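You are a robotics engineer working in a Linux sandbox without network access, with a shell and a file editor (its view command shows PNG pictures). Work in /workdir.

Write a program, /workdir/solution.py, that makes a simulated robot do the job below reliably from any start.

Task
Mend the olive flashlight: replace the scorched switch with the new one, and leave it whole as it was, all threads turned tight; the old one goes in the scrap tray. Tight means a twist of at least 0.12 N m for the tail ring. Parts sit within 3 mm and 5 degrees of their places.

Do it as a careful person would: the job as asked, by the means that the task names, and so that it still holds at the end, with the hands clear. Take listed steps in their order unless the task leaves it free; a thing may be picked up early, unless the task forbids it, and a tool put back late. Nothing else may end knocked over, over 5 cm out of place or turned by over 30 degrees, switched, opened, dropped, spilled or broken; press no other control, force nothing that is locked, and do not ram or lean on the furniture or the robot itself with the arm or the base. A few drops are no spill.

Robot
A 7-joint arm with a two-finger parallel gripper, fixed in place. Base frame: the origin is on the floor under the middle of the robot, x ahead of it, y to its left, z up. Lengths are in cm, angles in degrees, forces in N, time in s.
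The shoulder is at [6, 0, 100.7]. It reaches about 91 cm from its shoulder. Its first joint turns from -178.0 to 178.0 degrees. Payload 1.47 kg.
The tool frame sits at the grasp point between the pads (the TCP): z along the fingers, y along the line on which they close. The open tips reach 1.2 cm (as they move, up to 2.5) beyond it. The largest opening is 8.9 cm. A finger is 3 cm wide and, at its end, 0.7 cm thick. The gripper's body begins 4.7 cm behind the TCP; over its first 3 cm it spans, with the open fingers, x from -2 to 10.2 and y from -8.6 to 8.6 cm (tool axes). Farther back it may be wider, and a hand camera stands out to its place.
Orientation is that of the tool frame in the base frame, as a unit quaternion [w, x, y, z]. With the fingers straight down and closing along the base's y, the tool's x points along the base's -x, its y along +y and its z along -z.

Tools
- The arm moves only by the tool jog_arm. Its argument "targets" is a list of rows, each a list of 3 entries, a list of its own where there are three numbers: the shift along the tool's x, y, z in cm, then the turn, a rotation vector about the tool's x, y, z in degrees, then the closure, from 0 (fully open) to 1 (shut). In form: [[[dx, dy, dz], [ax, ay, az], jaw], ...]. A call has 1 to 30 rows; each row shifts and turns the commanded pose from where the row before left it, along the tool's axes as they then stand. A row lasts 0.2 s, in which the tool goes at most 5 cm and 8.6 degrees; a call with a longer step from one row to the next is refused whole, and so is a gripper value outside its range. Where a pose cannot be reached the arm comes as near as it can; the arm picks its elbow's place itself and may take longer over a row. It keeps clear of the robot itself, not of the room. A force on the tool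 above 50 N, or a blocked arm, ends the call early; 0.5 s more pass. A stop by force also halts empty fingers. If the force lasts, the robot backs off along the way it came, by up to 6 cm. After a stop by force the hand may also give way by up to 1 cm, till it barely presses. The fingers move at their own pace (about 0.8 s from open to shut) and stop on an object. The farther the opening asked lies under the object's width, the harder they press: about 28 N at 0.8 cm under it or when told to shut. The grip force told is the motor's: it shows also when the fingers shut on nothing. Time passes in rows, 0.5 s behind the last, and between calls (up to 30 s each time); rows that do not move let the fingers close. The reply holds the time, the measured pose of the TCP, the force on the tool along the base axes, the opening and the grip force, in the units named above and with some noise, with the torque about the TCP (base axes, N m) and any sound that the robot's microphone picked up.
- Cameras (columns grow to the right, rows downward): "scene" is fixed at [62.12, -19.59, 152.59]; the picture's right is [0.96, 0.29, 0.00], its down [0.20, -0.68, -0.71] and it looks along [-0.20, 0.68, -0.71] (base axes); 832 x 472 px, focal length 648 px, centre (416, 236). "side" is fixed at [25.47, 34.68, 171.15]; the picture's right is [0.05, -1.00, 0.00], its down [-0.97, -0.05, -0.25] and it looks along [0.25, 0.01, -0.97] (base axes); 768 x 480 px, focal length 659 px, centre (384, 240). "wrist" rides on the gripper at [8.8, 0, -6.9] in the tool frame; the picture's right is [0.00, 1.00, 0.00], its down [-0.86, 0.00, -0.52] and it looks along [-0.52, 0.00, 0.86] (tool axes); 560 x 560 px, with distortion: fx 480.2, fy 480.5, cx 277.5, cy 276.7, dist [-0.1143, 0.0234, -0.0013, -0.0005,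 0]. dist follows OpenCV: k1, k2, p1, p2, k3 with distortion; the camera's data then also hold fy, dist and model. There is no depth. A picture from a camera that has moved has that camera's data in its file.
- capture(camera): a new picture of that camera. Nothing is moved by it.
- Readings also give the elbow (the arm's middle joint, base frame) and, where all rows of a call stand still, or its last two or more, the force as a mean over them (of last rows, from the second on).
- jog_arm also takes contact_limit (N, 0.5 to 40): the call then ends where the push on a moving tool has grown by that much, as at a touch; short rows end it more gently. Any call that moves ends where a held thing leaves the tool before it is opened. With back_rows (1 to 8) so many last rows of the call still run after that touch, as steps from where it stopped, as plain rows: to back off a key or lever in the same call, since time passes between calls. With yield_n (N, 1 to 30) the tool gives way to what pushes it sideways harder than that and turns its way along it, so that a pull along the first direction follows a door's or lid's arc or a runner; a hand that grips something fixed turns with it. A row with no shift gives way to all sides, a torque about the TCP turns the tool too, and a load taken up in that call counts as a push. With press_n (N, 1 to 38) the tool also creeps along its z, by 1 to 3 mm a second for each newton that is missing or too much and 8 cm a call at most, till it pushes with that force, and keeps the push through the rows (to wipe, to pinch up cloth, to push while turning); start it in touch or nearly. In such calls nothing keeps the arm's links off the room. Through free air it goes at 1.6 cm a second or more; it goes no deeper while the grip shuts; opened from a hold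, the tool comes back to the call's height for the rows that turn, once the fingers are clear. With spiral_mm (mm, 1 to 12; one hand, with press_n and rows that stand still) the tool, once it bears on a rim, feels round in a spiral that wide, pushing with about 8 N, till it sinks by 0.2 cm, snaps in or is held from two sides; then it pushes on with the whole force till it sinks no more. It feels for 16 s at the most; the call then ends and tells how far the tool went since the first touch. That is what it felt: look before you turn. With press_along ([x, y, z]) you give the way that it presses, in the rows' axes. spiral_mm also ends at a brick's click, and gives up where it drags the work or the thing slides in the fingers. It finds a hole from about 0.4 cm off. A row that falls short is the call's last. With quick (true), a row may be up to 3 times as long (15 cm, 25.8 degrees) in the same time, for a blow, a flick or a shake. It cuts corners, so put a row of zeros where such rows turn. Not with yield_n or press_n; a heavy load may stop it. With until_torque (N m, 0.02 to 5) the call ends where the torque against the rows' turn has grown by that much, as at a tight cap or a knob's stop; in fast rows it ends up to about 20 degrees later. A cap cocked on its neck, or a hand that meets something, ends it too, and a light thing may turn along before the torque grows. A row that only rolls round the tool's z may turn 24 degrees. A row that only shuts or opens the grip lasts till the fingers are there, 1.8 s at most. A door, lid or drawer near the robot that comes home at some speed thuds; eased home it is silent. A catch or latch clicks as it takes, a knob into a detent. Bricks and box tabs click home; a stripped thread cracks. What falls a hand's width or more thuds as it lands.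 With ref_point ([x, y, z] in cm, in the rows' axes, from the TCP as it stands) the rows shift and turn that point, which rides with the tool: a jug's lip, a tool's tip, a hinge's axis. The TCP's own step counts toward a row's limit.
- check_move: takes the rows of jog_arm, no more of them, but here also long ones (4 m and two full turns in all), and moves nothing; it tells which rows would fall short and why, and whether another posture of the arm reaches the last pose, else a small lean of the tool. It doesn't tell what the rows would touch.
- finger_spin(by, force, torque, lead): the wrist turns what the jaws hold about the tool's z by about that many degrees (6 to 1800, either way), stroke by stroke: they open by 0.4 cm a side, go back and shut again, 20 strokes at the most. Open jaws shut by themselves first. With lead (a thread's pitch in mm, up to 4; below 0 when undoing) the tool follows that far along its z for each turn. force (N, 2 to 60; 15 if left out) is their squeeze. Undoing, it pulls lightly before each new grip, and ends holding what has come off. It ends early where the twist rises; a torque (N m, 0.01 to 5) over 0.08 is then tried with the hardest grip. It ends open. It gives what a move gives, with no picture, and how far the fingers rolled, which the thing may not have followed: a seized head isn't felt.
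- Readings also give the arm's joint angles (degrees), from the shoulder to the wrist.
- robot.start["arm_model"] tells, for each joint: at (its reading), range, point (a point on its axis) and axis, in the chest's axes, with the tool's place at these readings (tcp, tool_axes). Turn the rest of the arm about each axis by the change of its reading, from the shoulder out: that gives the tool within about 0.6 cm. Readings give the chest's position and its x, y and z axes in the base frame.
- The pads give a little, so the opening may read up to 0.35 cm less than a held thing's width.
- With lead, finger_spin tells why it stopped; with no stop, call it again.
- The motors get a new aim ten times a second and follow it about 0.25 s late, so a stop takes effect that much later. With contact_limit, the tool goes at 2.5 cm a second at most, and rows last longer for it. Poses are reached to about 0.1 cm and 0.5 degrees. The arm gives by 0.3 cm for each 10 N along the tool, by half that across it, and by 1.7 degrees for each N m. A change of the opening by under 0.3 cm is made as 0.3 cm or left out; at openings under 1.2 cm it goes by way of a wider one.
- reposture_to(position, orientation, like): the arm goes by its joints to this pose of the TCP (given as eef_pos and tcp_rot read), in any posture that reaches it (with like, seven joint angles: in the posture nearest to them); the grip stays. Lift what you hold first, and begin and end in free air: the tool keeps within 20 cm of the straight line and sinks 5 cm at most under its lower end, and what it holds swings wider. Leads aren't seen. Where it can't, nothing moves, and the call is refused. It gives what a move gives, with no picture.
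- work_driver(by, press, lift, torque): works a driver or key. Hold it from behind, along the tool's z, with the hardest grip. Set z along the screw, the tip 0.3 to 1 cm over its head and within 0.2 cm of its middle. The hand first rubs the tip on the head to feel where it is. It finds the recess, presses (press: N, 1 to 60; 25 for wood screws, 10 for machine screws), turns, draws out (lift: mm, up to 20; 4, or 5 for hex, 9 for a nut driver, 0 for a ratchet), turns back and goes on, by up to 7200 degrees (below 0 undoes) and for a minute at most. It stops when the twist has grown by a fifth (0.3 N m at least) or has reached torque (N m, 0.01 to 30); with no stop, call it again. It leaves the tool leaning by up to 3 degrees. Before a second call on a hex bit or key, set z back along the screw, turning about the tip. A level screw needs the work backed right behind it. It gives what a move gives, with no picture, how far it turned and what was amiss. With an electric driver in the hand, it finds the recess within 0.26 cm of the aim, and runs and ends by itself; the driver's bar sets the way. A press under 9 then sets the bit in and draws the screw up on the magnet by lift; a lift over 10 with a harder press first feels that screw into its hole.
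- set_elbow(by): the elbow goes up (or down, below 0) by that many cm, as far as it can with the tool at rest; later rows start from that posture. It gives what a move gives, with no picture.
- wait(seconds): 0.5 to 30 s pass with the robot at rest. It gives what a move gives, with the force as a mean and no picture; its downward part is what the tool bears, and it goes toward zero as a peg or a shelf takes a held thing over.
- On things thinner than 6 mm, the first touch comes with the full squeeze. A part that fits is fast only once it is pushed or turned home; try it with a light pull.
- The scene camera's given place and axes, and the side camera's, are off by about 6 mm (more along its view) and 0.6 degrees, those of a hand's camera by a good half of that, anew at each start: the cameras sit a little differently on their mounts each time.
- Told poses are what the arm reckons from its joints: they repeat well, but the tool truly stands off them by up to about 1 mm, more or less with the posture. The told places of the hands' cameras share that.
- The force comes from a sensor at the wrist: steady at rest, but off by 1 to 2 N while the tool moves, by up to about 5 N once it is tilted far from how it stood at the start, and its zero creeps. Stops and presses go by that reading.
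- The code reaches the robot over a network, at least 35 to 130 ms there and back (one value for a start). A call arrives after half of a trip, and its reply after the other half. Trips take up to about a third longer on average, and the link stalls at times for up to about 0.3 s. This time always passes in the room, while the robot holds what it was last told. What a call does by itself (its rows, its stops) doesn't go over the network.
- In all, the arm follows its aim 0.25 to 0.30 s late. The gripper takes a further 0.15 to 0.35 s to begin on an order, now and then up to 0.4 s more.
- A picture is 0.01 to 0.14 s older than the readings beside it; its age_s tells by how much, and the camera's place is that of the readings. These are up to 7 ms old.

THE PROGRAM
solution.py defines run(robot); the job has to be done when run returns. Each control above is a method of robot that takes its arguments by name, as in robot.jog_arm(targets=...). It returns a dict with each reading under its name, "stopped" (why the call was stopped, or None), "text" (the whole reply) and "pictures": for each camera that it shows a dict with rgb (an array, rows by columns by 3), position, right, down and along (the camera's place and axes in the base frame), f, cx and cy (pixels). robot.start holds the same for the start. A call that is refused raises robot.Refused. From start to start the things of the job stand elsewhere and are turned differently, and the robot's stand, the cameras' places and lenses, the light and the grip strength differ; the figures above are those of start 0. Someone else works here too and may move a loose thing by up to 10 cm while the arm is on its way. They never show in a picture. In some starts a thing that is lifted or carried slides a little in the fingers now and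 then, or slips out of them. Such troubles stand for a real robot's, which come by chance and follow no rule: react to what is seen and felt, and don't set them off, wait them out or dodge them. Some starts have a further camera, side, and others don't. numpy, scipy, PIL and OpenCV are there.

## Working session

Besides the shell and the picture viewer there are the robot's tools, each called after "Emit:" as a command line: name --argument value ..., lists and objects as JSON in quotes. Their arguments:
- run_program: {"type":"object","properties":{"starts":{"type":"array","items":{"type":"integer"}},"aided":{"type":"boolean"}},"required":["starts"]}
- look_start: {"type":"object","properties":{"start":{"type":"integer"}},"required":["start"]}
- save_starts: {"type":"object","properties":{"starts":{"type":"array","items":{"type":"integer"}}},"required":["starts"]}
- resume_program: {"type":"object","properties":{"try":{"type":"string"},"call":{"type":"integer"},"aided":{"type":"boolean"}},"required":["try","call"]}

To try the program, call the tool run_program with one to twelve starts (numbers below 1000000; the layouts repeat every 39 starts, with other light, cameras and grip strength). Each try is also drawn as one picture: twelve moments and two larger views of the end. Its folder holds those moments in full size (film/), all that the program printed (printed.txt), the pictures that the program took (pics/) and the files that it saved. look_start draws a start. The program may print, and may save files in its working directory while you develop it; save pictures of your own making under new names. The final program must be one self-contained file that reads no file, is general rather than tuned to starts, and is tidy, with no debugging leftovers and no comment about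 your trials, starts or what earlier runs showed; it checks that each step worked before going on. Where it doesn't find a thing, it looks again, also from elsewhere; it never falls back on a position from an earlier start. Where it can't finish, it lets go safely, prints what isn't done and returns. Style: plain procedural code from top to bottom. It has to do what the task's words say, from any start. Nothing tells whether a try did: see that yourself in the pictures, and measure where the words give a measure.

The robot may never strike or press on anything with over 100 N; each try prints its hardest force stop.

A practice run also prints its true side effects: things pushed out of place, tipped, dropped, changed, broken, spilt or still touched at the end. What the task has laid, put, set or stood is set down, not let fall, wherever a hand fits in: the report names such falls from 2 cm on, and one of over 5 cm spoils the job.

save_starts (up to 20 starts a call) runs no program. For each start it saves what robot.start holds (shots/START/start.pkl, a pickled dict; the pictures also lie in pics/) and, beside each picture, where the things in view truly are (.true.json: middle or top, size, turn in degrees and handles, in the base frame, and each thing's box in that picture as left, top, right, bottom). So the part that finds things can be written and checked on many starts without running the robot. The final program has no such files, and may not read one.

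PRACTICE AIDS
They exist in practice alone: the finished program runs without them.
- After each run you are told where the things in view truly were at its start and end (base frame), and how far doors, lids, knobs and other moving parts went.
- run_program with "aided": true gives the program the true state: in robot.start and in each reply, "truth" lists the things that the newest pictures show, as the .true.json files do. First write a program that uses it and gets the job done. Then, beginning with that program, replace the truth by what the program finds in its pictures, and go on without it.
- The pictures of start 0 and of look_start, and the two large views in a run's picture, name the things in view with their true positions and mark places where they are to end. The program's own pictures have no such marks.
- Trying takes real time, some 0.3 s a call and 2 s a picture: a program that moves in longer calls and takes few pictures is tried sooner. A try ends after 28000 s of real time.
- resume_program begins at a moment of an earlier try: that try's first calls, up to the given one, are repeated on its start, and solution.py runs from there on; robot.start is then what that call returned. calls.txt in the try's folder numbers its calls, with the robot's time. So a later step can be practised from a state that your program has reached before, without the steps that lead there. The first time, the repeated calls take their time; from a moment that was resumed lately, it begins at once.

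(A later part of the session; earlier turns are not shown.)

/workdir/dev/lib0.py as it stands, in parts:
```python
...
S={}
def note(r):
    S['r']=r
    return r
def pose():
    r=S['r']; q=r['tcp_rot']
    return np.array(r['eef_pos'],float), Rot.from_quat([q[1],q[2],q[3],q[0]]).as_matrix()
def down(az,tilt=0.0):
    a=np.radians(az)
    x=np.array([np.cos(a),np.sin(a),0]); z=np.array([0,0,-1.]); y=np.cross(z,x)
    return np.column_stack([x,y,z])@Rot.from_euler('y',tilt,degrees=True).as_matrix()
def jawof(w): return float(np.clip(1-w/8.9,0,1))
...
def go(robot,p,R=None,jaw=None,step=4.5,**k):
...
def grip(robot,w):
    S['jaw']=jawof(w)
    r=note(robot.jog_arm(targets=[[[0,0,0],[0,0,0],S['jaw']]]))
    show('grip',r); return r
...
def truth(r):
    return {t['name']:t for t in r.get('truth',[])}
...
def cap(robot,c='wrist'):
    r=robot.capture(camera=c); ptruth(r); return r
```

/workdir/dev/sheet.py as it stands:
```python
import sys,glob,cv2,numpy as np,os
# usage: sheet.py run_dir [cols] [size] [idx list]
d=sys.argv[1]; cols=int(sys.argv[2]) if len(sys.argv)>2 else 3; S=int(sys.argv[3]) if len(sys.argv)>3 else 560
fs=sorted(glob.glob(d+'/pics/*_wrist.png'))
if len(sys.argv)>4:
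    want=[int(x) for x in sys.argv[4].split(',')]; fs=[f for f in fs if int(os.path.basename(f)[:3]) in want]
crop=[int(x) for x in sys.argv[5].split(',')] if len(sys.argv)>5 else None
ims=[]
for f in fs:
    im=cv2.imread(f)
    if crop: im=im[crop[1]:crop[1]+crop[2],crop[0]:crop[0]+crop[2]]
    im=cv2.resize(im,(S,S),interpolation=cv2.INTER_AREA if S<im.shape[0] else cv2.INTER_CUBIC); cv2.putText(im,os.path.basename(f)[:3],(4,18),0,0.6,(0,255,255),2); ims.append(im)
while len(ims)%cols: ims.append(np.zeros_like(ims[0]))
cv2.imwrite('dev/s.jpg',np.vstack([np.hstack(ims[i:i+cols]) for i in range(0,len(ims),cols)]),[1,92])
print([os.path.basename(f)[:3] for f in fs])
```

```bash
cd /workdir; cat >> dev/lib0.py <<'E'
def reach(w): return float(np.interp(w,[0,1.3,1.8,2.4,3,3.6,4,5,7,8.9],[2.42,2.5,2.52,2.5,2.48,2.44,2.4,2.28,1.85,1.23]))
def fine(robot,p,R):
    r=go(robot,p,R,step=1.0)
    for i in range(2):
        if np.linalg.norm(pose()[0]-p)<0.04: break
        r=go(robot,p,R)
    return r
def view(robot,c,az,tilt,d=7.0):
    R=down(az,tilt)
    go(robot,np.array(c)-R[:,2]*d,R); return cap(robot)
E
cat > dev/e4.py <<'E'
def run(robot):
    note(robot.start); S['jaw']=jawof(5.0)
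    T=truth(robot.start)
    c=np.array(T['tail ring']['centre']); c[2]=0
    az=135; R=down(az)
    go(robot,c+[0,0,96],R); fine(robot,c+[0,0,90.7],R)
    grip(robot,2.8)
    r=note(robot.finger_spin(by=-1800,force=20,torque=0.6,lead=-1.5)); print(r['text'])
    p,R1=pose()
    go(robot,p+[0,0,4.0],R1,jawof(2.8),step=1,contact_limit=8)
    go(robot,[43,53,95],R); go(robot,[43,53,81],R); go(robot,[43,53,78],R,step=0.1,contact_limit=3); cap(robot)
    grip(robot,5); go(robot,[43,53,97],R); cap(robot)
    grip(robot,8.9)
    view(robot,c+[0,0,89.5],az,0,5); view(robot,c+[0,0,89.5],az,-35,4); view(robot,c+[0,0,89.5],az,31,5)
    go(robot,c+[0,0,96],R,jawof(3.2)); fine(robot,c+[0,0,90.4+2.5],R); cap(robot)
    grip(robot,1.3); cap(robot)
    go(robot,c+[0,0,96],R,step=0.5); cap(robot)
E
cat dev/lib0.py dev/e4.py > solution.py
```

```text
(no output)
```

Emit:
run_program --starts '[0]' --aided true

```text
start 0: the program ran to its end; ended at 94 s after 27 calls; force stops 1, the hardest at 60 N; side effects: ts light tipped; ts light was pushed out of place; picture: runs/007_start0/film.png
truly, at the start (base frame, cm): new switch middle [43.6, 49.1, 77.7], turned -76.0 degrees; switch boot middle [51.3, 38.6, 90.4], turned -45.0 degrees; tail ring middle [51.3, 38.6, 89.1], turned -45.0 degrees; scrap top [62.9, 29.8, 76.5], turned -54.0 degrees; olive flashlight middle [51.3, 38.6, 82.8], turned -45.0 degrees
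truly, at the end (base frame, cm): new switch middle [43.6, 49.1, 77.7], turned -76.0 degrees; switch boot middle [33.6, 66.7, 77.8], turned -141.0 degrees; tail ring middle [34.3, 65.7, 77.9], turned 142.0 degrees; scrap top [62.9, 29.8, 76.5], turned -54.0 degrees; repair board middle [46.1, 49.5, 76.8], turned -57.0 degrees; scrap tray middle [62.9, 29.8, 77.3], turned -54.0 degrees; alcohol bottle cap middle [74.9, 41.7, 89.4], turned -35.0 degrees; alcohol bottle middle [74.9, 41.7, 83.0], turned -35.0 degrees; soldering iron cord middle [59.6, 59.7, 76.7]; olive flashlight middle [38.0, 60.3, 78.1], turned -146.0 degrees; lab beaker middle [75.6, 52.4, 80.8], turned -45.0 degrees; solder station heat dial middle [70.0, 61.4, 79.5], turned to -120.0 degrees (shut -120.0, open 120.0); solder station power switch middle [72.9, 59.7, 79.4], turned to -12.0 degrees (shut -12.0, open 12.0); fume fan rotor middle [86.0, 41.3, 86.2], turned to 0.0 degrees (shut 0.0, open 360.0); fume fan middle [86.3, 41.0, 84.5], turned -135.0 degrees; soldering iron middle [58.2, 75.3, 80.7], turned 45.0 degrees
truly, parts that move: solder station heat dial turns from -120 (shut) to 120 (open) degrees: -120 at the start, -120 to -120 on the way, -120 at the end; solder station power switch turns from -12 (shut) to 12 (open) degrees: -12 at the start, -12 to -12 on the way, -12 at the end; fume fan rotor turns from 0 (shut) to 360 (open) degrees: 0 at the start, 0 to 0 on the way, 0 at the end
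6]
go 85.0 [49.81, 40.17, 92.8] [0.278, 0.363, 0.882, -0.115] F [0.1, -0.2, -0.4] M [0.01, -0.01, 0.0] op 8.88 0.0 j [43.9, 30.8, 14.5, 86.6, -43.0, 76.7, -62.9] stop None []
    new switch [43.6, 49.1, 77.7] [2.4, 2.4, 2.1] -76.0 0 [76.7, 78.7]
    switch boot [33.6, 66.7, 77.8] [2.3, 2.2, 1.5] -141.0 85 [76.2, 79.4]
    tail ring [34.3, 65.7, 77.9] [3.6, 3.6, 2.5] 142.0 92 [76.1, 79.8]
    olive flashlight [38.0, 60.3, 78.1] [4.4, 5.1, 11.9] -146.0 92 [74.7, 81.6]
go 87.6 [53.06, 36.74, 93.83] [-0.246, 0.37, 0.89, 0.104] F [0.2, 0.8, 0.3] M [-0.13, 0.0, 0.05] op 8.88 0.0 j [5.8, 36.2, 30.1, 79.8, 13.4, 75.4, -107.2] stop None []
    new switch [43.6, 49.1, 77.7] [2.4, 2.4, 2.1] -76.0 0 [76.7, 78.7]
    switch boot [33.6, 66.7, 77.8] [2.3, 2.2, 1.5] -141.0 85 [76.2, 79.4]
    tail ring [34.3, 65.7, 77.9] [3.6, 3.6, 2.5] 142.0 92 [76.1, 79.8]
    olive flashlight [38.0, 60.3, 78.1] [4.4, 5.1, 11.9] -146.0 92 [74.7, 81.6]
go 89.2 [51.31, 38.66, 95.93] [0.0, 0.383, 0.924, -0.001] F [0.5, 0.3, -0.1] M [-0.03, 0.07, -0.01] op 3.16 0.1 j [22.3, 26.7, 23.5, 84.8, -11.0, 70.9, -87.8] stop None []
go 90.5 [51.29, 38.63, 92.88] [0.0, 0.383, 0.924, -0.001] F [0.3, 0.1, 0.0] M [0.0, 0.03, 0.0] op 3.16 0.1 j [22.1, 27.8, 23.3, 88.3, -11.7, 66.4, -87.3] stop None []
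    new switch [43.6, 49.1, 77.7] [2.4, 2.4, 2.1] -76.0 0 [76.7, 78.7]
    switch boot [33.6, 66.7, 77.8] [2.3, 2.2, 1.5] -141.0 85 [76.2, 79.4]
    tail ring [34.3, 65.7, 77.9] [3.6, 3.6, 2.5] 142.0 92 [76.1, 79.8]
    olive flashlight [38.0, 60.3, 78.1] [4.4, 5.1, 11.9] -146.0 92 [74.7, 81.6]
grip 92.0 [51.3, 38.62, 92.89] [0.001, 0.383, 0.924, 0.0] F [0.1, 0.1, 0.0] M [0.0, 0.01, 0.0] op 1.24 0.1 j [22.1, 27.8, 23.3, 88.3, -11.6, 66.4, -87.3] stop None []
    new switch [43.6, 49.1, 77.7] [2.4, 2.4, 2.1] -76.0 0 [76.7, 78.7]
    switch boot [33.6, 66.7, 77.8] [2.3, 2.2, 1.5] -141.0 85 [76.2, 79.4]
    tail ring [34.3, 65.7, 77.9] [3.6, 3.6, 2.5] 142.0 92 [76.1, 79.8]
    olive flashlight [38.0, 60.3, 78.1] [4.4, 5.1, 11.9] -146.0 92 [74.7, 81.6]
go 94.0 [51.26, 38.64, 95.97] [0.001, 0.383, 0.924, 0.0] F [0.3, 0.1, -0.3] M [-0.02, 0.04, -0.01] op 1.24 0.1 j [22.1, 26.6, 23.7, 84.9, -11.0, 70.8, -87.8] stop None []
    new switch [43.6, 49.1, 77.7] [2.4, 2.4, 2.1] -76.0 0 [76.7, 78.7]
    switch boot [33.6, 66.7, 77.8] [2.3, 2.2, 1.5] -141.0 85 [76.2, 79.4]
    tail ring [34.3, 65.7, 77.9] [3.6, 3.6, 2.5] 142.0 92 [76.1, 79.8]
    olive flashlight [38.0, 60.3, 78.1] [4.4, 5.1, 11.9] -146.0 92 [74.7, 81.6]
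```

```bash
cd /workdir; d=$(ls -d runs/* | tail -1); python3 dev/sheet.py $d 4 480; tail -12 $d/calls.txt
```

```text
['000', '013', '016', '020', '022', '025', '028', '030', '033']
16 83.3 s capture
17 85.0 s jog_arm
18 85.1 s capture
19 87.6 s jog_arm
20 87.7 s capture
21 89.2 s jog_arm
22 90.5 s jog_arm
23 90.6 s capture
24 92.0 s jog_arm
25 92.1 s capture
26 94.0 s jog_arm
27 94.1 s capture
```

View /workdir/dev/s.jpg

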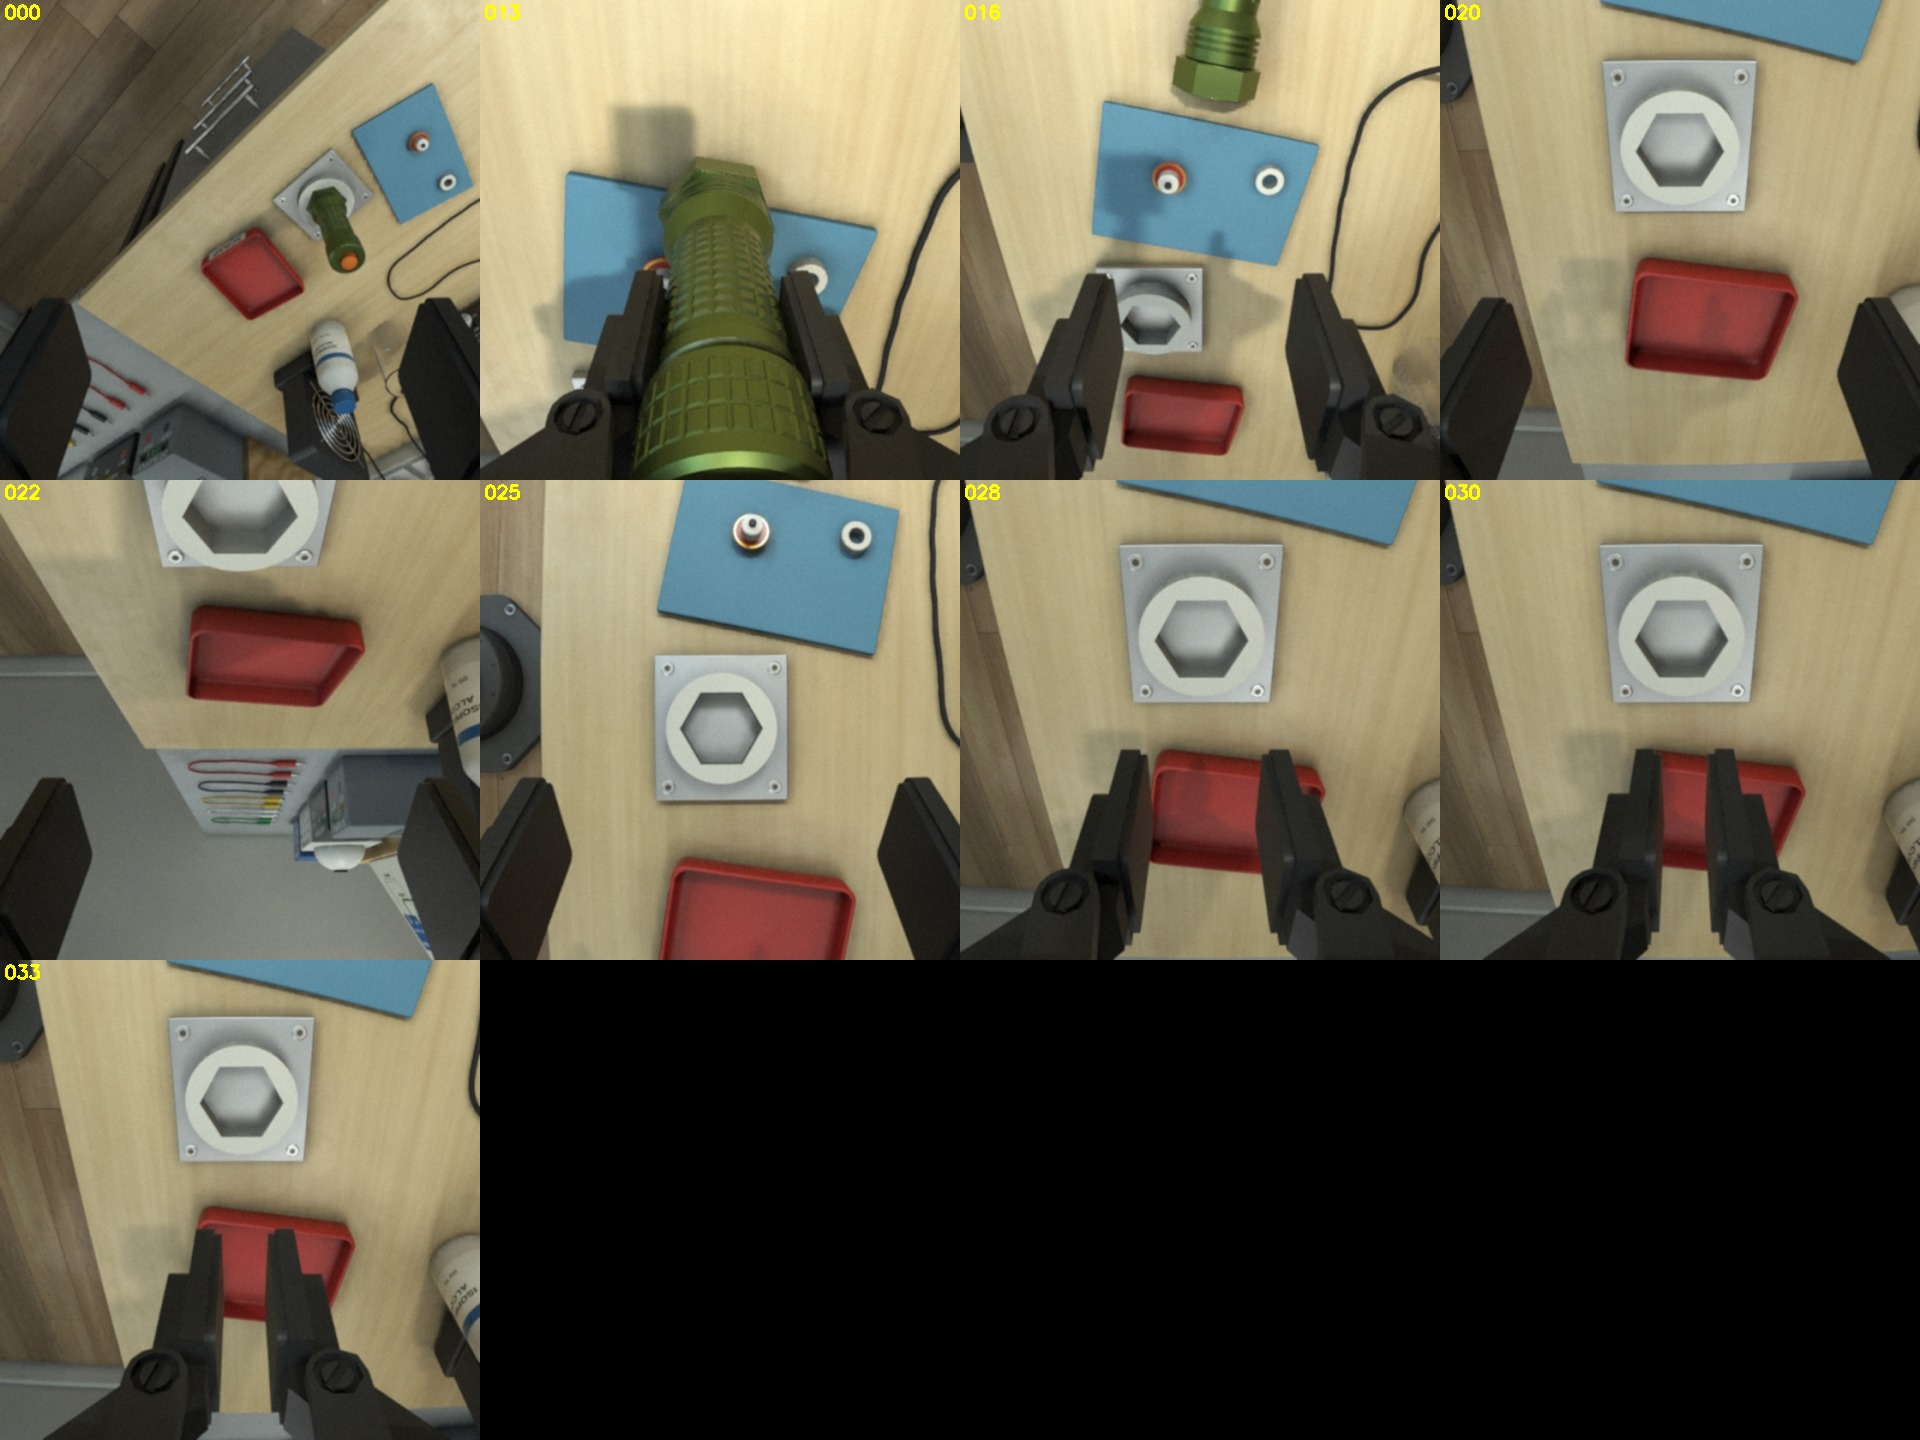

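```bash
cd /workdir; d=runs/007_start0; head -32 $d/printed.txt | cut -c1-260 | sed 's/j \[[^]]*\]//' | grep -v chest
```

```text
go 2.0 [51.37, 38.68, 96.15] [0.0, 0.383, 0.924, 0.003] F [0.1, 0.2, 0.9] M [-0.02, 0.0, 0.0] op 5.0 0.0  stop None []
go 3.9 [51.25, 38.47, 90.54] [0.001, 0.384, 0.923, -0.002] F [0.0, 0.2, -0.2] M [-0.03, 0.0, 0.0] op 5.0 0.0  stop None []
go 4.7 [51.3, 38.59, 90.68] [-0.002, 0.38, 0.925, 0.001] F [-0.1, 0.1, -0.2] M [0.0, -0.02, 0.0] op 5.0 0.0  stop None []
grip 6.5 [51.28, 38.59, 90.7] [-0.001, 0.38, 0.925, 0.001] F [-0.1, -0.2, -0.3] M [0.02, 0.0, 0.0] op 3.64 27.2  stop None []
time_s: 69.9
eef_pos: [51.31, 38.54, 91.07]
tcp_rot: [0.005, -0.216, 0.976, 0.007]
contact_force: [0.3, 0.1, -0.1]
mean force: [0.21, 0.2, -0.1]
moment: [-0.01, 0.03, 0.01]
opening: 5.44
finger_force: 0.1
joint angles: [13.8, 29.9, 33.1, 91.3, -17.3, 63.2, -153.8]
elbow: [23.21, 7.21, 123.89]
fingers rolled: -790.0
strokes: 5
go 72.1 [51.26, 38.49, 95.07] [0.004, -0.216, 0.976, 0.007] F [0.1, -0.2, -3.3] M [0.01, 0.02, 0.0] op 3.64 27.6  stop None []
go 74.5 [43.08, 52.97, 95.0] [0.003, 0.382, 0.924, 0.0] F [0.5, -0.2, -3.1] M [0.04, 0.02, 0.0] op 3.64 27.7  stop None []
go 75.9 [42.68, 53.75, 87.08] [-0.004, 0.379, 0.925, 0.012] F [0.5, 0.2, -3.5] M [-0.01, 0.05, 0.0] op 3.52 25.7  stop stopped in row 4: the force on the tool passed its limit at 60 N (the readings are from after t
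go 77.8 [42.7, 53.69, 86.74] [-0.004, 0.379, 0.925, 0.01] F [0.3, 0.0, -2.6] M [-0.02, 0.05, 0.0] op 3.52 25.5  stop stopped in row 7: the force on the tool changed by as much as was asked; the commanded pose now l
    new switch [43.6, 49.1, 77.7] [2.4, 2.4, 2.1] -76.0 0 [76.7, 78.7]
    switch boot [42.3, 54.1, 90.2] [2.3, 2.2, 1.5] -111.0 4 [89.4, 91.1]
    tail ring [42.4, 54.0, 89.3] [3.6, 3.6, 2.5] -56.0 4 [87.9, 90.6]
    olive flashlight [42.6, 53.7, 82.6] [4.4, 5.1, 11.9] -115.0 4 [76.5, 88.8]
grip 79.1 [42.7, 53.69, 86.76] [-0.004, 0.379, 0.925, 0.01] F [0.3, 0.2, -0.2] M [-0.03, 0.03, 0.0] op 4.96 0.1  stop None []
go 80.4 [42.94, 53.04, 97.03] [-0.001, 0.382, 0.924, -0.002] F [0.4, 0.2, 0.3] M [-0.03, 0.05, 0.0] op 4.96 0.1  stop None []
    new switch [43.6, 49.1, 77.7] [2.4, 2.4, 2.1] -76.0 0 [76.7, 78.7]
    switch boot [33.6, 66.7, 77.8] [2.3, 2.2, 1.5] -141.0 85 [76.2, 79.4]
    tail ring [34.3, 65.7, 77.9] [3.6, 3.6, 2.5] 142.0 92 [76.1, 79.8]
    olive flashlight [38.0, 60.3, 78.1] [4.4, 5.1, 11.9] -146.0 92 [74.7, 81.6]
```

```bash
cd /workdir; cat > dev/e4.py <<'E'
def run(robot):
    S['jaw']=jawof(5.4)
    note(robot.wait(seconds=0.5))
    c=np.array([51.3,38.6,0])
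    az=135; R=down(az)
    for i in range(3):
        r=note(robot.finger_spin(by=-1800,force=20,torque=0.6,lead=-1.5)); print(r['text'][-150:])
        if r['stopped']: break
    p,R1=pose()
    r=go(robot,p+[0,0,4.0],R1,jawof(2.8),step=1,contact_limit=8)
    assert r['contact_force'][2]>-1.5
    go(robot,[42.5,53.5,95],R); go(robot,[42.5,53.5,81],R); go(robot,[42.5,53.5,78],R,step=0.1,contact_limit=3); cap(robot)
    grip(robot,5); go(robot,[42.5,53.5,97],R); cap(robot)
    grip(robot,8.9)
    view(robot,c+[0,0,89.5],az,0,5); view(robot,c+[0,0,89.5],az,-35,4); view(robot,c+[0,0,89.5],az,31,5)
    go(robot,c+[0,0,96],R,jawof(3.2)); fine(robot,c+[0,0,90.4+2.5],R); cap(robot)
    grip(robot,1.3); cap(robot)
    go(robot,c+[0,0,96],R,step=0.5); cap(robot)
E
cat dev/lib0.py dev/e4.py > solution.py; head -6 runs/007_start0/calls.txt
```

```text
1 2.0 s jog_arm
2 3.9 s jog_arm
3 4.7 s jog_arm
4 6.5 s jog_arm
5 69.9 s finger_spin
6 72.1 s jog_arm
```

Emit:
resume_program --try "runs/007_start0" --call 5 --aided true

```text
start 0: the program ran to its end; ended at 134 s after 26 calls; force stops 0; side effects: ts boot is still touched; picture: runs/008_start0/film.png
truly, at the start (base frame, cm): new switch middle [43.6, 49.1, 77.7], turned -76.0 degrees; switch boot middle [51.3, 38.6, 90.4], turned -45.0 degrees; tail ring middle [51.3, 38.6, 89.1], turned -45.0 degrees; scrap top [62.9, 29.8, 76.5], turned -54.0 degrees; olive flashlight middle [51.3, 38.6, 82.8], turned -45.0 degrees
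truly, at the end (base frame, cm): new switch middle [43.6, 49.1, 77.7], turned -76.0 degrees; switch spacer middle [51.3, 38.5, 89.3], turned -44.0 degrees; switch boot middle [51.4, 38.6, 93.6], turned -44.0 degrees; tail ring middle [42.2, 53.8, 77.8], turned -47.0 degrees; scorched switch middle [51.3, 38.5, 88.9], turned -44.0 degrees; scrap top [62.9, 29.8, 76.5], turned -54.0 degrees; olive flashlight middle [51.3, 38.6, 82.8], turned -44.0 degrees; repair board middle [46.1, 49.5, 76.8], turned -57.0 degrees; scrap tray middle [62.9, 29.8, 77.3], turned -54.0 degrees; alcohol bottle cap middle [74.9, 41.7, 89.4], turned -35.0 degrees; alcohol bottle middle [74.9, 41.7, 83.0], turned -35.0 degrees; soldering iron cord middle [59.6, 59.7, 76.7]; lab beaker middle [75.6, 52.4, 80.8], turned -45.0 degrees; solder station heat dial middle [70.0, 61.4, 79.5], turned to -120.0 degrees (shut -120.0, open 120.0); solder station power switch middle [72.9, 59.7, 79.4], turned to -12.0 degrees (shut -12.0, open 12.0); fume fan rotor middle [86.0, 41.3, 86.2], turned to 0.0 degrees (shut 0.0, open 360.0)
truly, parts that move: solder station heat dial turns from -120 (shut) to 120 (open) degrees: -120 at the start, -120 to -120 on the way, -120 at the end; solder station power switch turns from -12 (shut) to 12 (open) degrees: -12 at the start, -12 to -12 on the way, -12 at the end; fume fan rotor turns from 0 (shut) to 360 (open) degrees: 0 at the start, 0 to 0 on the way, 0 at the end
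.7]
    scorched switch [51.3, 38.5, 88.9] [2.4, 2.4, 2.1] -44.0 0 [87.9, 90.0]
    olive flashlight [51.3, 38.6, 82.8] [4.4, 5.1, 11.9] -44.0 0 [76.9, 88.8]
go 128.1 [51.39, 38.5, 95.88] [0.0, 0.384, 0.924, 0.001] F [0.2, 0.0, -0.2] M [0.0, 0.02, 0.0] op 3.2 0.1 j [20.0, 26.9, 26.2, 85.2, -12.3, 70.6, -87.1] stop None []
go 129.3 [51.44, 38.58, 92.93] [0.0, 0.384, 0.923, 0.001] F [0.1, 0.2, 0.1] M [-0.02, 0.0, 0.01] op 3.2 0.0 j [20.0, 28.2, 25.9, 88.2, -13.0, 66.5, -86.5] stop None []
go 130.2 [51.2, 38.61, 92.97] [-0.003, 0.384, 0.923, -0.002] F [0.6, 0.4, 0.0] M [-0.05, 0.06, 0.01] op 3.2 0.1 j [20.0, 28.2, 26.0, 88.1, -12.8, 67.0, -86.5] stop None []
go 130.9 [51.29, 38.55, 92.84] [0.0, 0.384, 0.924, 0.001] F [0.4, 0.0, -0.2] M [0.0, 0.04, 0.01] op 3.2 0.0 j [19.9, 28.0, 25.9, 88.7, -13.0, 66.2, -86.5] stop None []
    new switch [43.6, 49.1, 77.7] [2.4, 2.4, 2.1] -76.0 0 [76.7, 78.7]
    switch spacer [51.2, 38.5, 89.3] [2.3, 2.3, 1.2] -44.0 0 [88.7, 89.9]
    switch boot [51.3, 38.5, 90.4] [2.3, 2.2, 1.5] -44.0 0 [89.7, 91.2]
    tail ring [42.2, 53.8, 77.8] [3.6, 3.6, 2.5] -47.0 18 [76.0, 79.7]
    scorched switch [51.3, 38.5, 88.9] [2.4, 2.4, 2.1] -44.0 0 [87.9, 90.0]
    olive flashlight [51.3, 38.6, 82.8] [4.4, 5.1, 11.9] -44.0 0 [76.9, 88.8]
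grip 132.4 [51.29, 38.56, 92.84] [0.0, 0.379, 0.925, 0.001] F [0.2, 0.1, -0.2] M [-0.01, 0.01, 0.0] op 1.44 2.7 j [19.8, 28.0, 26.0, 88.7, -13.0, 66.2, -86.9] stop None []
    new switch [43.6, 49.1, 77.7] [2.4, 2.4, 2.1] -76.0 0 [76.7, 78.7]
    switch spacer [51.3, 38.5, 89.3] [2.3, 2.3, 1.2] -44.0 0 [88.7, 89.9]
    switch boot [51.3, 38.6, 90.4] [2.3, 2.2, 1.5] -44.0 0 [89.7, 91.2]
    tail ring [42.2, 53.8, 77.8] [3.6, 3.6, 2.5] -47.0 18 [76.0, 79.7]
    scorched switch [51.3, 38.5, 88.9] [2.4, 2.4, 2.1] -44.0 0 [87.9, 90.0]
    olive flashlight [51.3, 38.6, 82.8] [4.4, 5.1, 11.9] -44.0 0 [76.9, 88.8]
go 134.4 [51.35, 38.63, 96.02] [0.001, 0.383, 0.924, 0.001] F [0.2, 0.1, -0.2] M [0.0, 0.01, 0.0] op 1.44 3.4 j [20.0, 26.9, 26.3, 85.0, -12.3, 70.7, -87.0] stop None []
    new switch [43.6, 49.1, 77.7] [2.4, 2.4, 2.1] -76.0 0 [76.7, 78.7]
    switch spacer [51.3, 38.5, 89.3] [2.3, 2.3, 1.2] -44.0 0 [88.7, 89.9]
    switch boot [51.4, 38.6, 93.6] [2.3, 2.2, 1.5] -44.0 0 [92.8, 94.3]
    tail ring [42.2, 53.8, 77.8] [3.6, 3.6, 2.5] -47.0 18 [76.0, 79.7]
    scorched switch [51.3, 38.5, 88.9] [2.4, 2.4, 2.1] -44.0 0 [87.9, 90.0]
    olive flashlight [51.3, 38.6, 82.8] [4.4, 5.1, 11.9] -44.0 0 [76.9, 88.8]
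```

```bash
cd /workdir; d=$(ls -d runs/* | tail -1); python3 dev/sheet.py $d 4 480; tail -3 $d/calls.txt; head -12 $d/printed.txt | cut -c1-200
```

```text
['016', '020', '023', '026', '028', '034', '036', '038']
29 132.4 s capture
30 134.4 s jog_arm
31 134.5 s capture
hest axes: [[1.0, 0.0, 0.0], [0.0, 1.0, 0.0], [0.0, 0.0, 1.0]]
fingers rolled: -380.0
strokes: 3
stopped: it has come off its thread and is still held
go 105.3 [51.13, 38.47, 95.79] [0.005, -0.384, 0.923, 0.007] F [0.1, 0.1, -0.4] M [-0.01, 0.01, -0.01] op 3.64 27.5 j [8.0, 29.7, 42.0, 86.5, -20.0, 70.8, -172.5] stop None []
go 108.2 [42.64, 53.45, 94.96] [0.0, 0.381, 0.925, 0.001] F [0.4, -0.2, -0.2] M [0.02, 0.04, 0.01] op 3.64 27.8 j [39.6, 40.1, 26.0, 66.4, -16.9, 76.9, -71.2] stop None []
go 110.4 [42.47, 53.5, 81.03] [0.0, 0.386, 0.922, -0.001] F [0.1, 0.2, -0.3] M [-0.02, 0.0, 0.0] op 3.64 27.6 j [39.1, 47.2, 23.8, 78.0, -20.2, 59.1, -68.1] stop None []
go 114.7 [42.42, 53.51, 79.55] [0.0, 0.385, 0.923, -0.001] F [0.1, -0.2, 0.3] M [-0.01, 0.02, 0.0] op 3.64 27.3 j [39.3, 48.4, 23.5, 78.4, -20.6, 57.6, -67.8] stop stopped in row 19: the force on the 
    new switch [43.6, 49.1, 77.7] [2.4, 2.4, 2.1] -76.0 0 [76.7, 78.7]
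    switch boot [51.3, 38.5, 90.4] [2.3, 2.2, 1.5] -44.0 0 [89.7, 91.2]
    tail ring [42.4, 53.5, 77.9] [3.6, 3.6, 2.5] -48.0 1 [76.7, 79.2]
    olive flashlight [51.3, 38.6, 82.8] [4.4, 5.1, 11.9] -44.0 0 [76.9, 88.8]
```

View /workdir/dev/s.jpg

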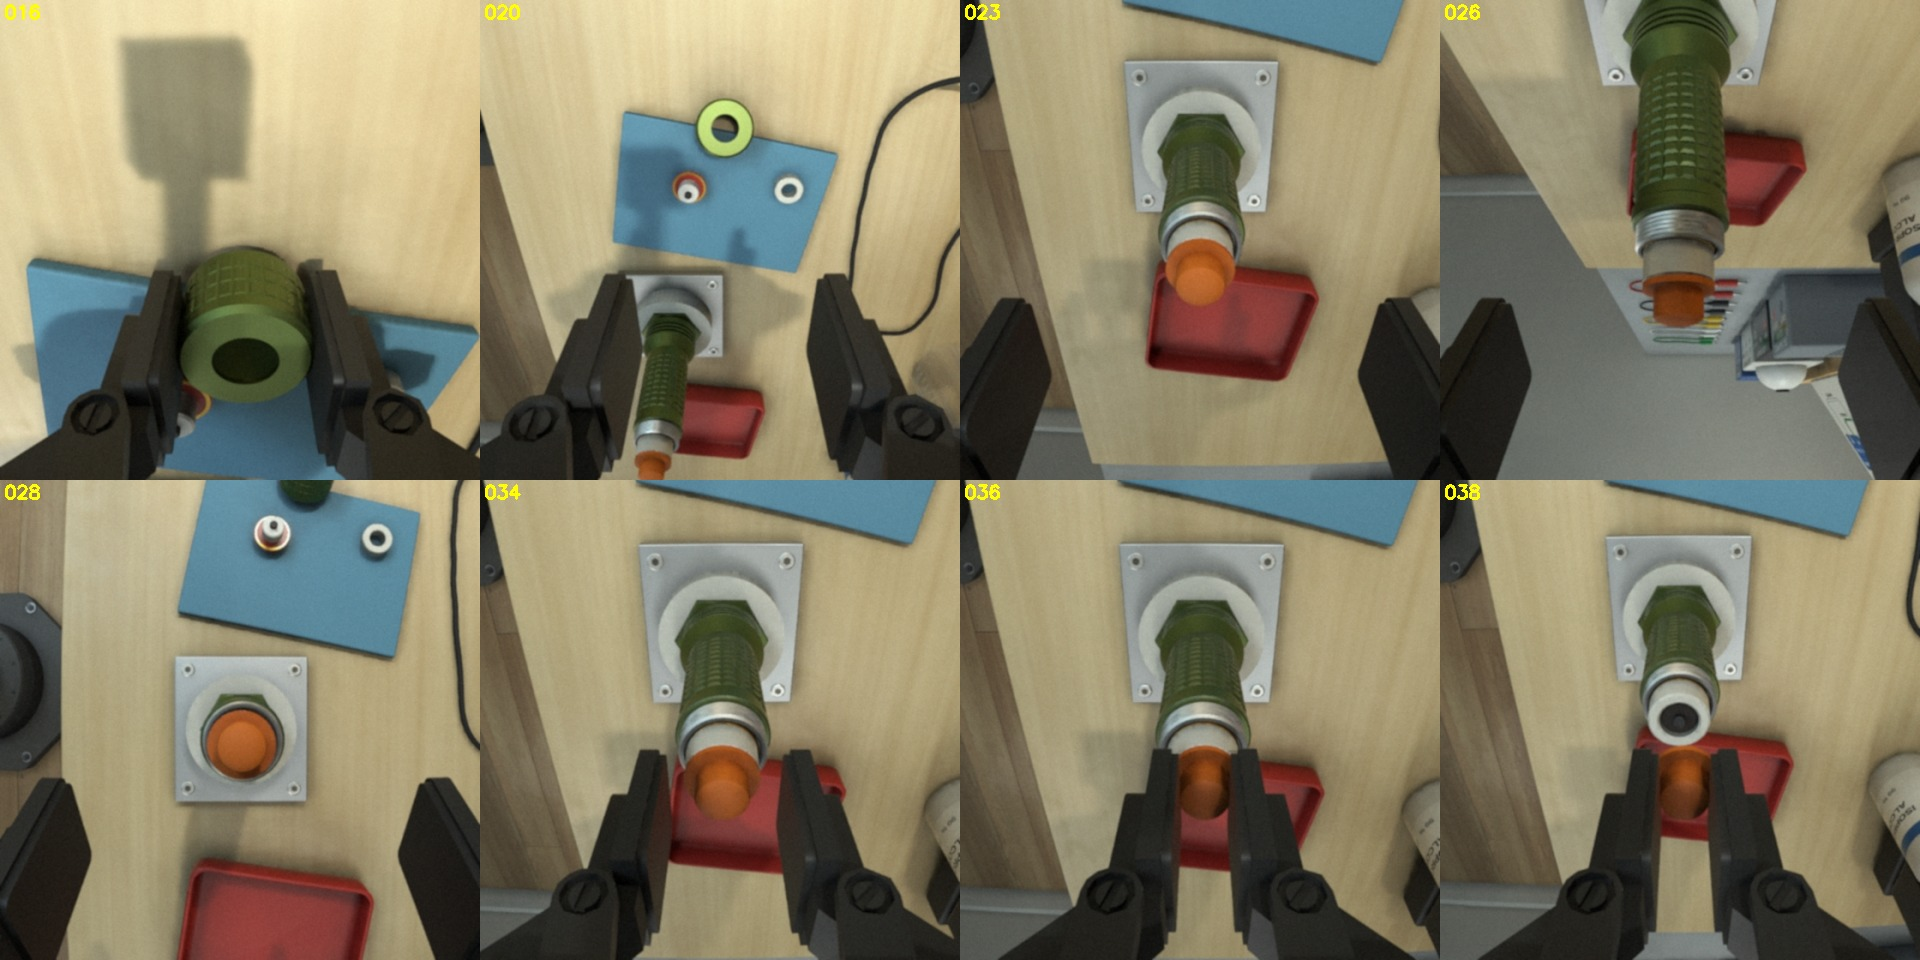

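```bash
cd /workdir; cat > dev/e5.py <<'E'
def run(robot):
    S['jaw']=jawof(1.3)
    note(robot.wait(seconds=0.5))
    c=np.array([51.28,38.55,0])
    az=135; R=down(az)
    b=np.array([36,54,0])
    go(robot,b+[0,0,96],R); go(robot,b+[0,0,81],R); cap(robot); go(robot,b+[0,0,78.5],R,step=0.1,contact_limit=2); cap(robot)
    grip(robot,3.2); go(robot,b+[0,0,83],R); grip(robot,8.9); cap(robot)
    view(robot,b+[0,0,77],az,-30,6)
    go(robot,b+[0,0,97],R); go(robot,c+[0,0,97],R)
    view(robot,c+[0,0,89.5],az,31,3)
    go(robot,c+[0,0,96],R,jawof(3.4)); fine(robot,c+[0,0,89.1+2.5],R); cap(robot)
    grip(robot,2.0); 
    go(robot,c+[0,0,95],R,step=0.5); cap(robot)
    b=np.array([38,60,0])
    go(robot,b+[0,0,96],R); go(robot,b+[0,0,80.5],R); go(robot,b+[0,0,78.5],R,step=0.1,contact_limit=2)
    grip(robot,3.4); go(robot,b+[0,0,83],R); cap(robot)
    go(robot,b+[0,0,97],R,0.0); go(robot,c+[0,0,97],R)
    view(robot,c+[0,0,89.5],az,31,3); view(robot,c+[0,0,89.5],az,-25,3)
    go(robot,c+[0,0,96],R,jawof(2.6)); fine(robot,c+[0,0,89.05+2.5],R); cap(robot)
    grip(robot,1.0); 
    go(robot,c+[0,0,95],R,step=0.5); cap(robot)
    view(robot,c+[0,0,89],az,25,6)
E
cat dev/lib0.py dev/e5.py > solution.py
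```

```text
(no output)
```

Emit:
resume_program --try "runs/008_start0" --call 31 --aided true

```text
start 0: the program ran to its end; ended at 193 s after 46 calls; force stops 0; side effects: ts old is still touched; picture: runs/009_start0/film.png
truly, at the start (base frame, cm): new switch middle [43.6, 49.1, 77.7], turned -76.0 degrees; switch boot middle [51.3, 38.6, 90.4], turned -45.0 degrees; tail ring middle [51.3, 38.6, 89.1], turned -45.0 degrees; scrap top [62.9, 29.8, 76.5], turned -54.0 degrees; olive flashlight middle [51.3, 38.6, 82.8], turned -45.0 degrees
truly, at the end (base frame, cm): new switch middle [43.6, 49.1, 77.7], turned -76.0 degrees; switch boot middle [36.0, 54.0, 76.8], turned -44.0 degrees; tail ring middle [42.2, 53.8, 77.8], turned -47.0 degrees; scorched switch middle [52.2, 37.6, 92.1], turned -33.0 degrees; scrap top [62.9, 29.8, 76.5], turned -54.0 degrees; olive flashlight middle [51.3, 38.6, 82.8], turned -44.0 degrees; scrap tray middle [62.9, 29.8, 77.3], turned -54.0 degrees; alcohol bottle cap middle [74.9, 41.7, 89.4], turned -35.0 degrees; repair board middle [46.1, 49.5, 76.8], turned -57.0 degrees; alcohol bottle middle [74.9, 41.7, 83.0], turned -35.0 degrees; soldering iron cord middle [59.6, 59.7, 76.7]; lab beaker middle [75.6, 52.4, 80.8], turned -45.0 degrees; solder station heat dial middle [70.0, 61.4, 79.5], turned to -120.0 degrees (shut -120.0, open 120.0); solder station power switch middle [72.9, 59.7, 79.4], turned to -12.0 degrees (shut -12.0, open 12.0); fume fan rotor middle [86.0, 41.3, 86.2], turned to 0.0 degrees (shut 0.0, open 360.0); fume fan middle [86.3, 41.0, 84.5], turned -135.0 degrees
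truly, parts that move: solder station heat dial turns from -120 (shut) to 120 (open) degrees: -120 at the start, -120 to -120 on the way, -120 at the end; solder station power switch turns from -12 (shut) to 12 (open) degrees: -12 at the start, -12 to -12 on the way, -12 at the end; fume fan rotor turns from 0 (shut) to 360 (open) degrees: 0 at the start, 0 to 0 on the way, 0 at the end
42.2, 53.8, 77.8] [3.6, 3.6, 2.5] -47.0 18 [76.0, 79.7]
    scorched switch [51.3, 38.6, 88.9] [2.4, 2.4, 2.1] -44.0 0 [87.9, 90.0]
    olive flashlight [51.3, 38.6, 82.8] [4.4, 5.1, 11.9] -44.0 0 [76.9, 88.8]
go 184.5 [51.33, 38.59, 96.1] [0.001, 0.382, 0.924, 0.0] F [0.1, -0.1, -0.5] M [0.0, 0.0, 0.0] op 2.56 0.1 j [22.4, 26.5, 23.3, 84.8, -10.9, 70.9, -88.1] stop None []
go 186.1 [51.24, 38.48, 91.38] [0.0, 0.382, 0.924, -0.001] F [0.1, 0.0, -0.3] M [0.02, 0.0, 0.01] op 2.56 0.0 j [22.2, 28.2, 22.8, 90.1, -11.9, 64.1, -87.3] stop None []
go 186.8 [51.3, 38.59, 91.59] [0.001, 0.382, 0.924, 0.0] F [-0.1, 0.0, -0.2] M [0.01, -0.02, 0.0] op 2.56 0.0 j [22.3, 28.3, 22.8, 89.5, -11.9, 64.6, -87.3] stop None []
go 187.6 [51.31, 38.58, 91.61] [0.001, 0.382, 0.924, 0.0] F [0.1, 0.0, -0.1] M [0.01, 0.0, 0.0] op 2.56 0.1 j [22.3, 28.3, 22.8, 89.5, -11.9, 64.5, -87.3] stop None []
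    new switch [43.6, 49.1, 77.7] [2.4, 2.4, 2.1] -76.0 0 [76.7, 78.7]
    switch boot [36.0, 54.0, 76.8] [2.3, 2.2, 1.5] -44.0 0 [76.1, 77.6]
    tail ring [42.2, 53.8, 77.8] [3.6, 3.6, 2.5] -47.0 18 [76.0, 79.7]
    scorched switch [51.3, 38.6, 88.9] [2.4, 2.4, 2.1] -44.0 0 [87.9, 90.0]
    olive flashlight [51.3, 38.6, 82.8] [4.4, 5.1, 11.9] -44.0 0 [76.9, 88.8]
grip 189.6 [51.27, 38.53, 91.65] [0.0, 0.383, 0.924, 0.001] F [0.0, 0.0, -0.1] M [0.01, -0.01, 0.0] op 1.4 16.8 j [22.1, 28.1, 22.9, 89.9, -11.6, 64.2, -87.3] stop None []
go 191.6 [51.3, 38.52, 94.96] [0.0, 0.383, 0.924, 0.001] F [0.2, -0.1, -0.3] M [0.01, 0.01, 0.0] op 1.4 15.8 j [22.0, 26.6, 23.4, 86.5, -10.8, 69.0, -87.9] stop None []
    new switch [43.6, 49.1, 77.7] [2.4, 2.4, 2.1] -76.0 0 [76.7, 78.7]
    switch boot [36.0, 54.0, 76.8] [2.3, 2.2, 1.5] -44.0 0 [76.1, 77.6]
    tail ring [42.2, 53.8, 77.8] [3.6, 3.6, 2.5] -47.0 18 [76.0, 79.7]
    scorched switch [51.3, 38.5, 92.3] [2.4, 2.4, 2.1] -44.0 0 [91.3, 93.3]
    olive flashlight [51.3, 38.6, 82.8] [4.4, 5.1, 11.9] -44.0 0 [76.9, 88.8]
go 193.2 [53.06, 36.8, 94.46] [-0.2, 0.374, 0.902, 0.082] F [0.2, 0.5, 0.0] M [-0.07, 0.02, 0.03] op 1.36 16.7 j [8.4, 33.9, 28.7, 80.5, 9.4, 74.4, -104.3] stop None []
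    new switch [43.6, 49.1, 77.7] [2.4, 2.4, 2.1] -76.0 0 [76.7, 78.7]
    switch boot [36.0, 54.0, 76.8] [2.3, 2.2, 1.5] -44.0 0 [76.1, 77.6]
    tail ring [42.2, 53.8, 77.8] [3.6, 3.6, 2.5] -47.0 18 [76.0, 79.7]
    scorched switch [52.2, 37.6, 92.1] [2.4, 2.4, 2.1] -33.0 25 [90.5, 93.6]
    olive flashlight [51.3, 38.6, 82.8] [4.4, 5.1, 11.9] -44.0 0 [76.9, 88.8]
```

```bash
cd /workdir; d=$(ls -d runs/* | tail -1); python3 dev/sheet.py $d 5 380 $(ls $d/pics | grep wrist.png | tail -n +2 | cut -c1-3 | sed 's/^0*//' | tr '\n' ',' | sed 's/,$//') 130,180,300; tail -3 $d/calls.txt; grep -E 'grip|stopped in|boot|spacer|scorched' $d/printed.txt | sed 's/j \[[^]]*\]//; s/\[[-0-9., ]*\] F/F/; s/M \[[^]]*\]//' | cut -c1-130 | awk '!s[$0]++'
```

```text
['044', '046', '051', '053', '058', '063', '067', '074', '078', '081', '086', '089', '092']
75 191.7 s capture
76 193.2 s jog_arm
77 193.2 s capture
    switch boot [35.9, 54.1, 78.6] [2.3, 2.2, 1.5] -44.0 1 [77.8, 79.3]
go 143.3 [36.02, 53.96, 79.24] F [0.2, -0.3, 0.3]  op 1.48 3.0  stop stopped in row 20: the force on the tool changed by as much a
    switch boot [36.0, 54.0, 76.8] [2.3, 2.2, 1.5] -44.0 0 [76.1, 77.6]
grip 144.8 [36.02, 53.96, 79.24] F [0.1, 0.0, -0.3]  op 3.2 0.1  stop None []
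grip 147.2 [36.03, 54.01, 83.0] F [0.1, 0.0, -0.3]  op 8.88 0.1  stop None []
    switch spacer [51.3, 38.5, 89.3] [2.3, 2.3, 1.2] -44.0 0 [88.7, 89.9]
    scorched switch [51.3, 38.5, 88.9] [2.4, 2.4, 2.1] -44.0 0 [87.9, 90.0]
grip 161.0 [51.33, 38.52, 91.59] F [0.1, -0.1, -0.1]  op 2.32 18.5  stop None []
    switch spacer [51.2, 38.6, 92.8] [2.3, 2.3, 1.2] -44.0 0 [92.2, 93.4]
    scorched switch [51.3, 38.6, 88.9] [2.4, 2.4, 2.1] -44.0 0 [87.9, 90.0]
go 171.9 [37.99, 60.03, 79.0] F [0.1, -0.2, 0.3]  op 2.32 19.0  stop stopped in row 18: the force on the tool changed by as much a
grip 173.1 [37.99, 60.03, 78.99] F [0.1, -0.1, 0.0]  op 3.44 0.0  stop None []
    switch spacer [38.0, 60.1, 76.7] [2.3, 2.3, 1.2] -44.0 0 [76.1, 77.3]
grip 189.6 [51.27, 38.53, 91.65] F [0.0, 0.0, -0.1]  op 1.4 16.8  stop None []
    scorched switch [51.3, 38.5, 92.3] [2.4, 2.4, 2.1] -44.0 0 [91.3, 93.3]
    scorched switch [52.2, 37.6, 92.1] [2.4, 2.4, 2.1] -33.0 25 [90.5, 93.6]
```

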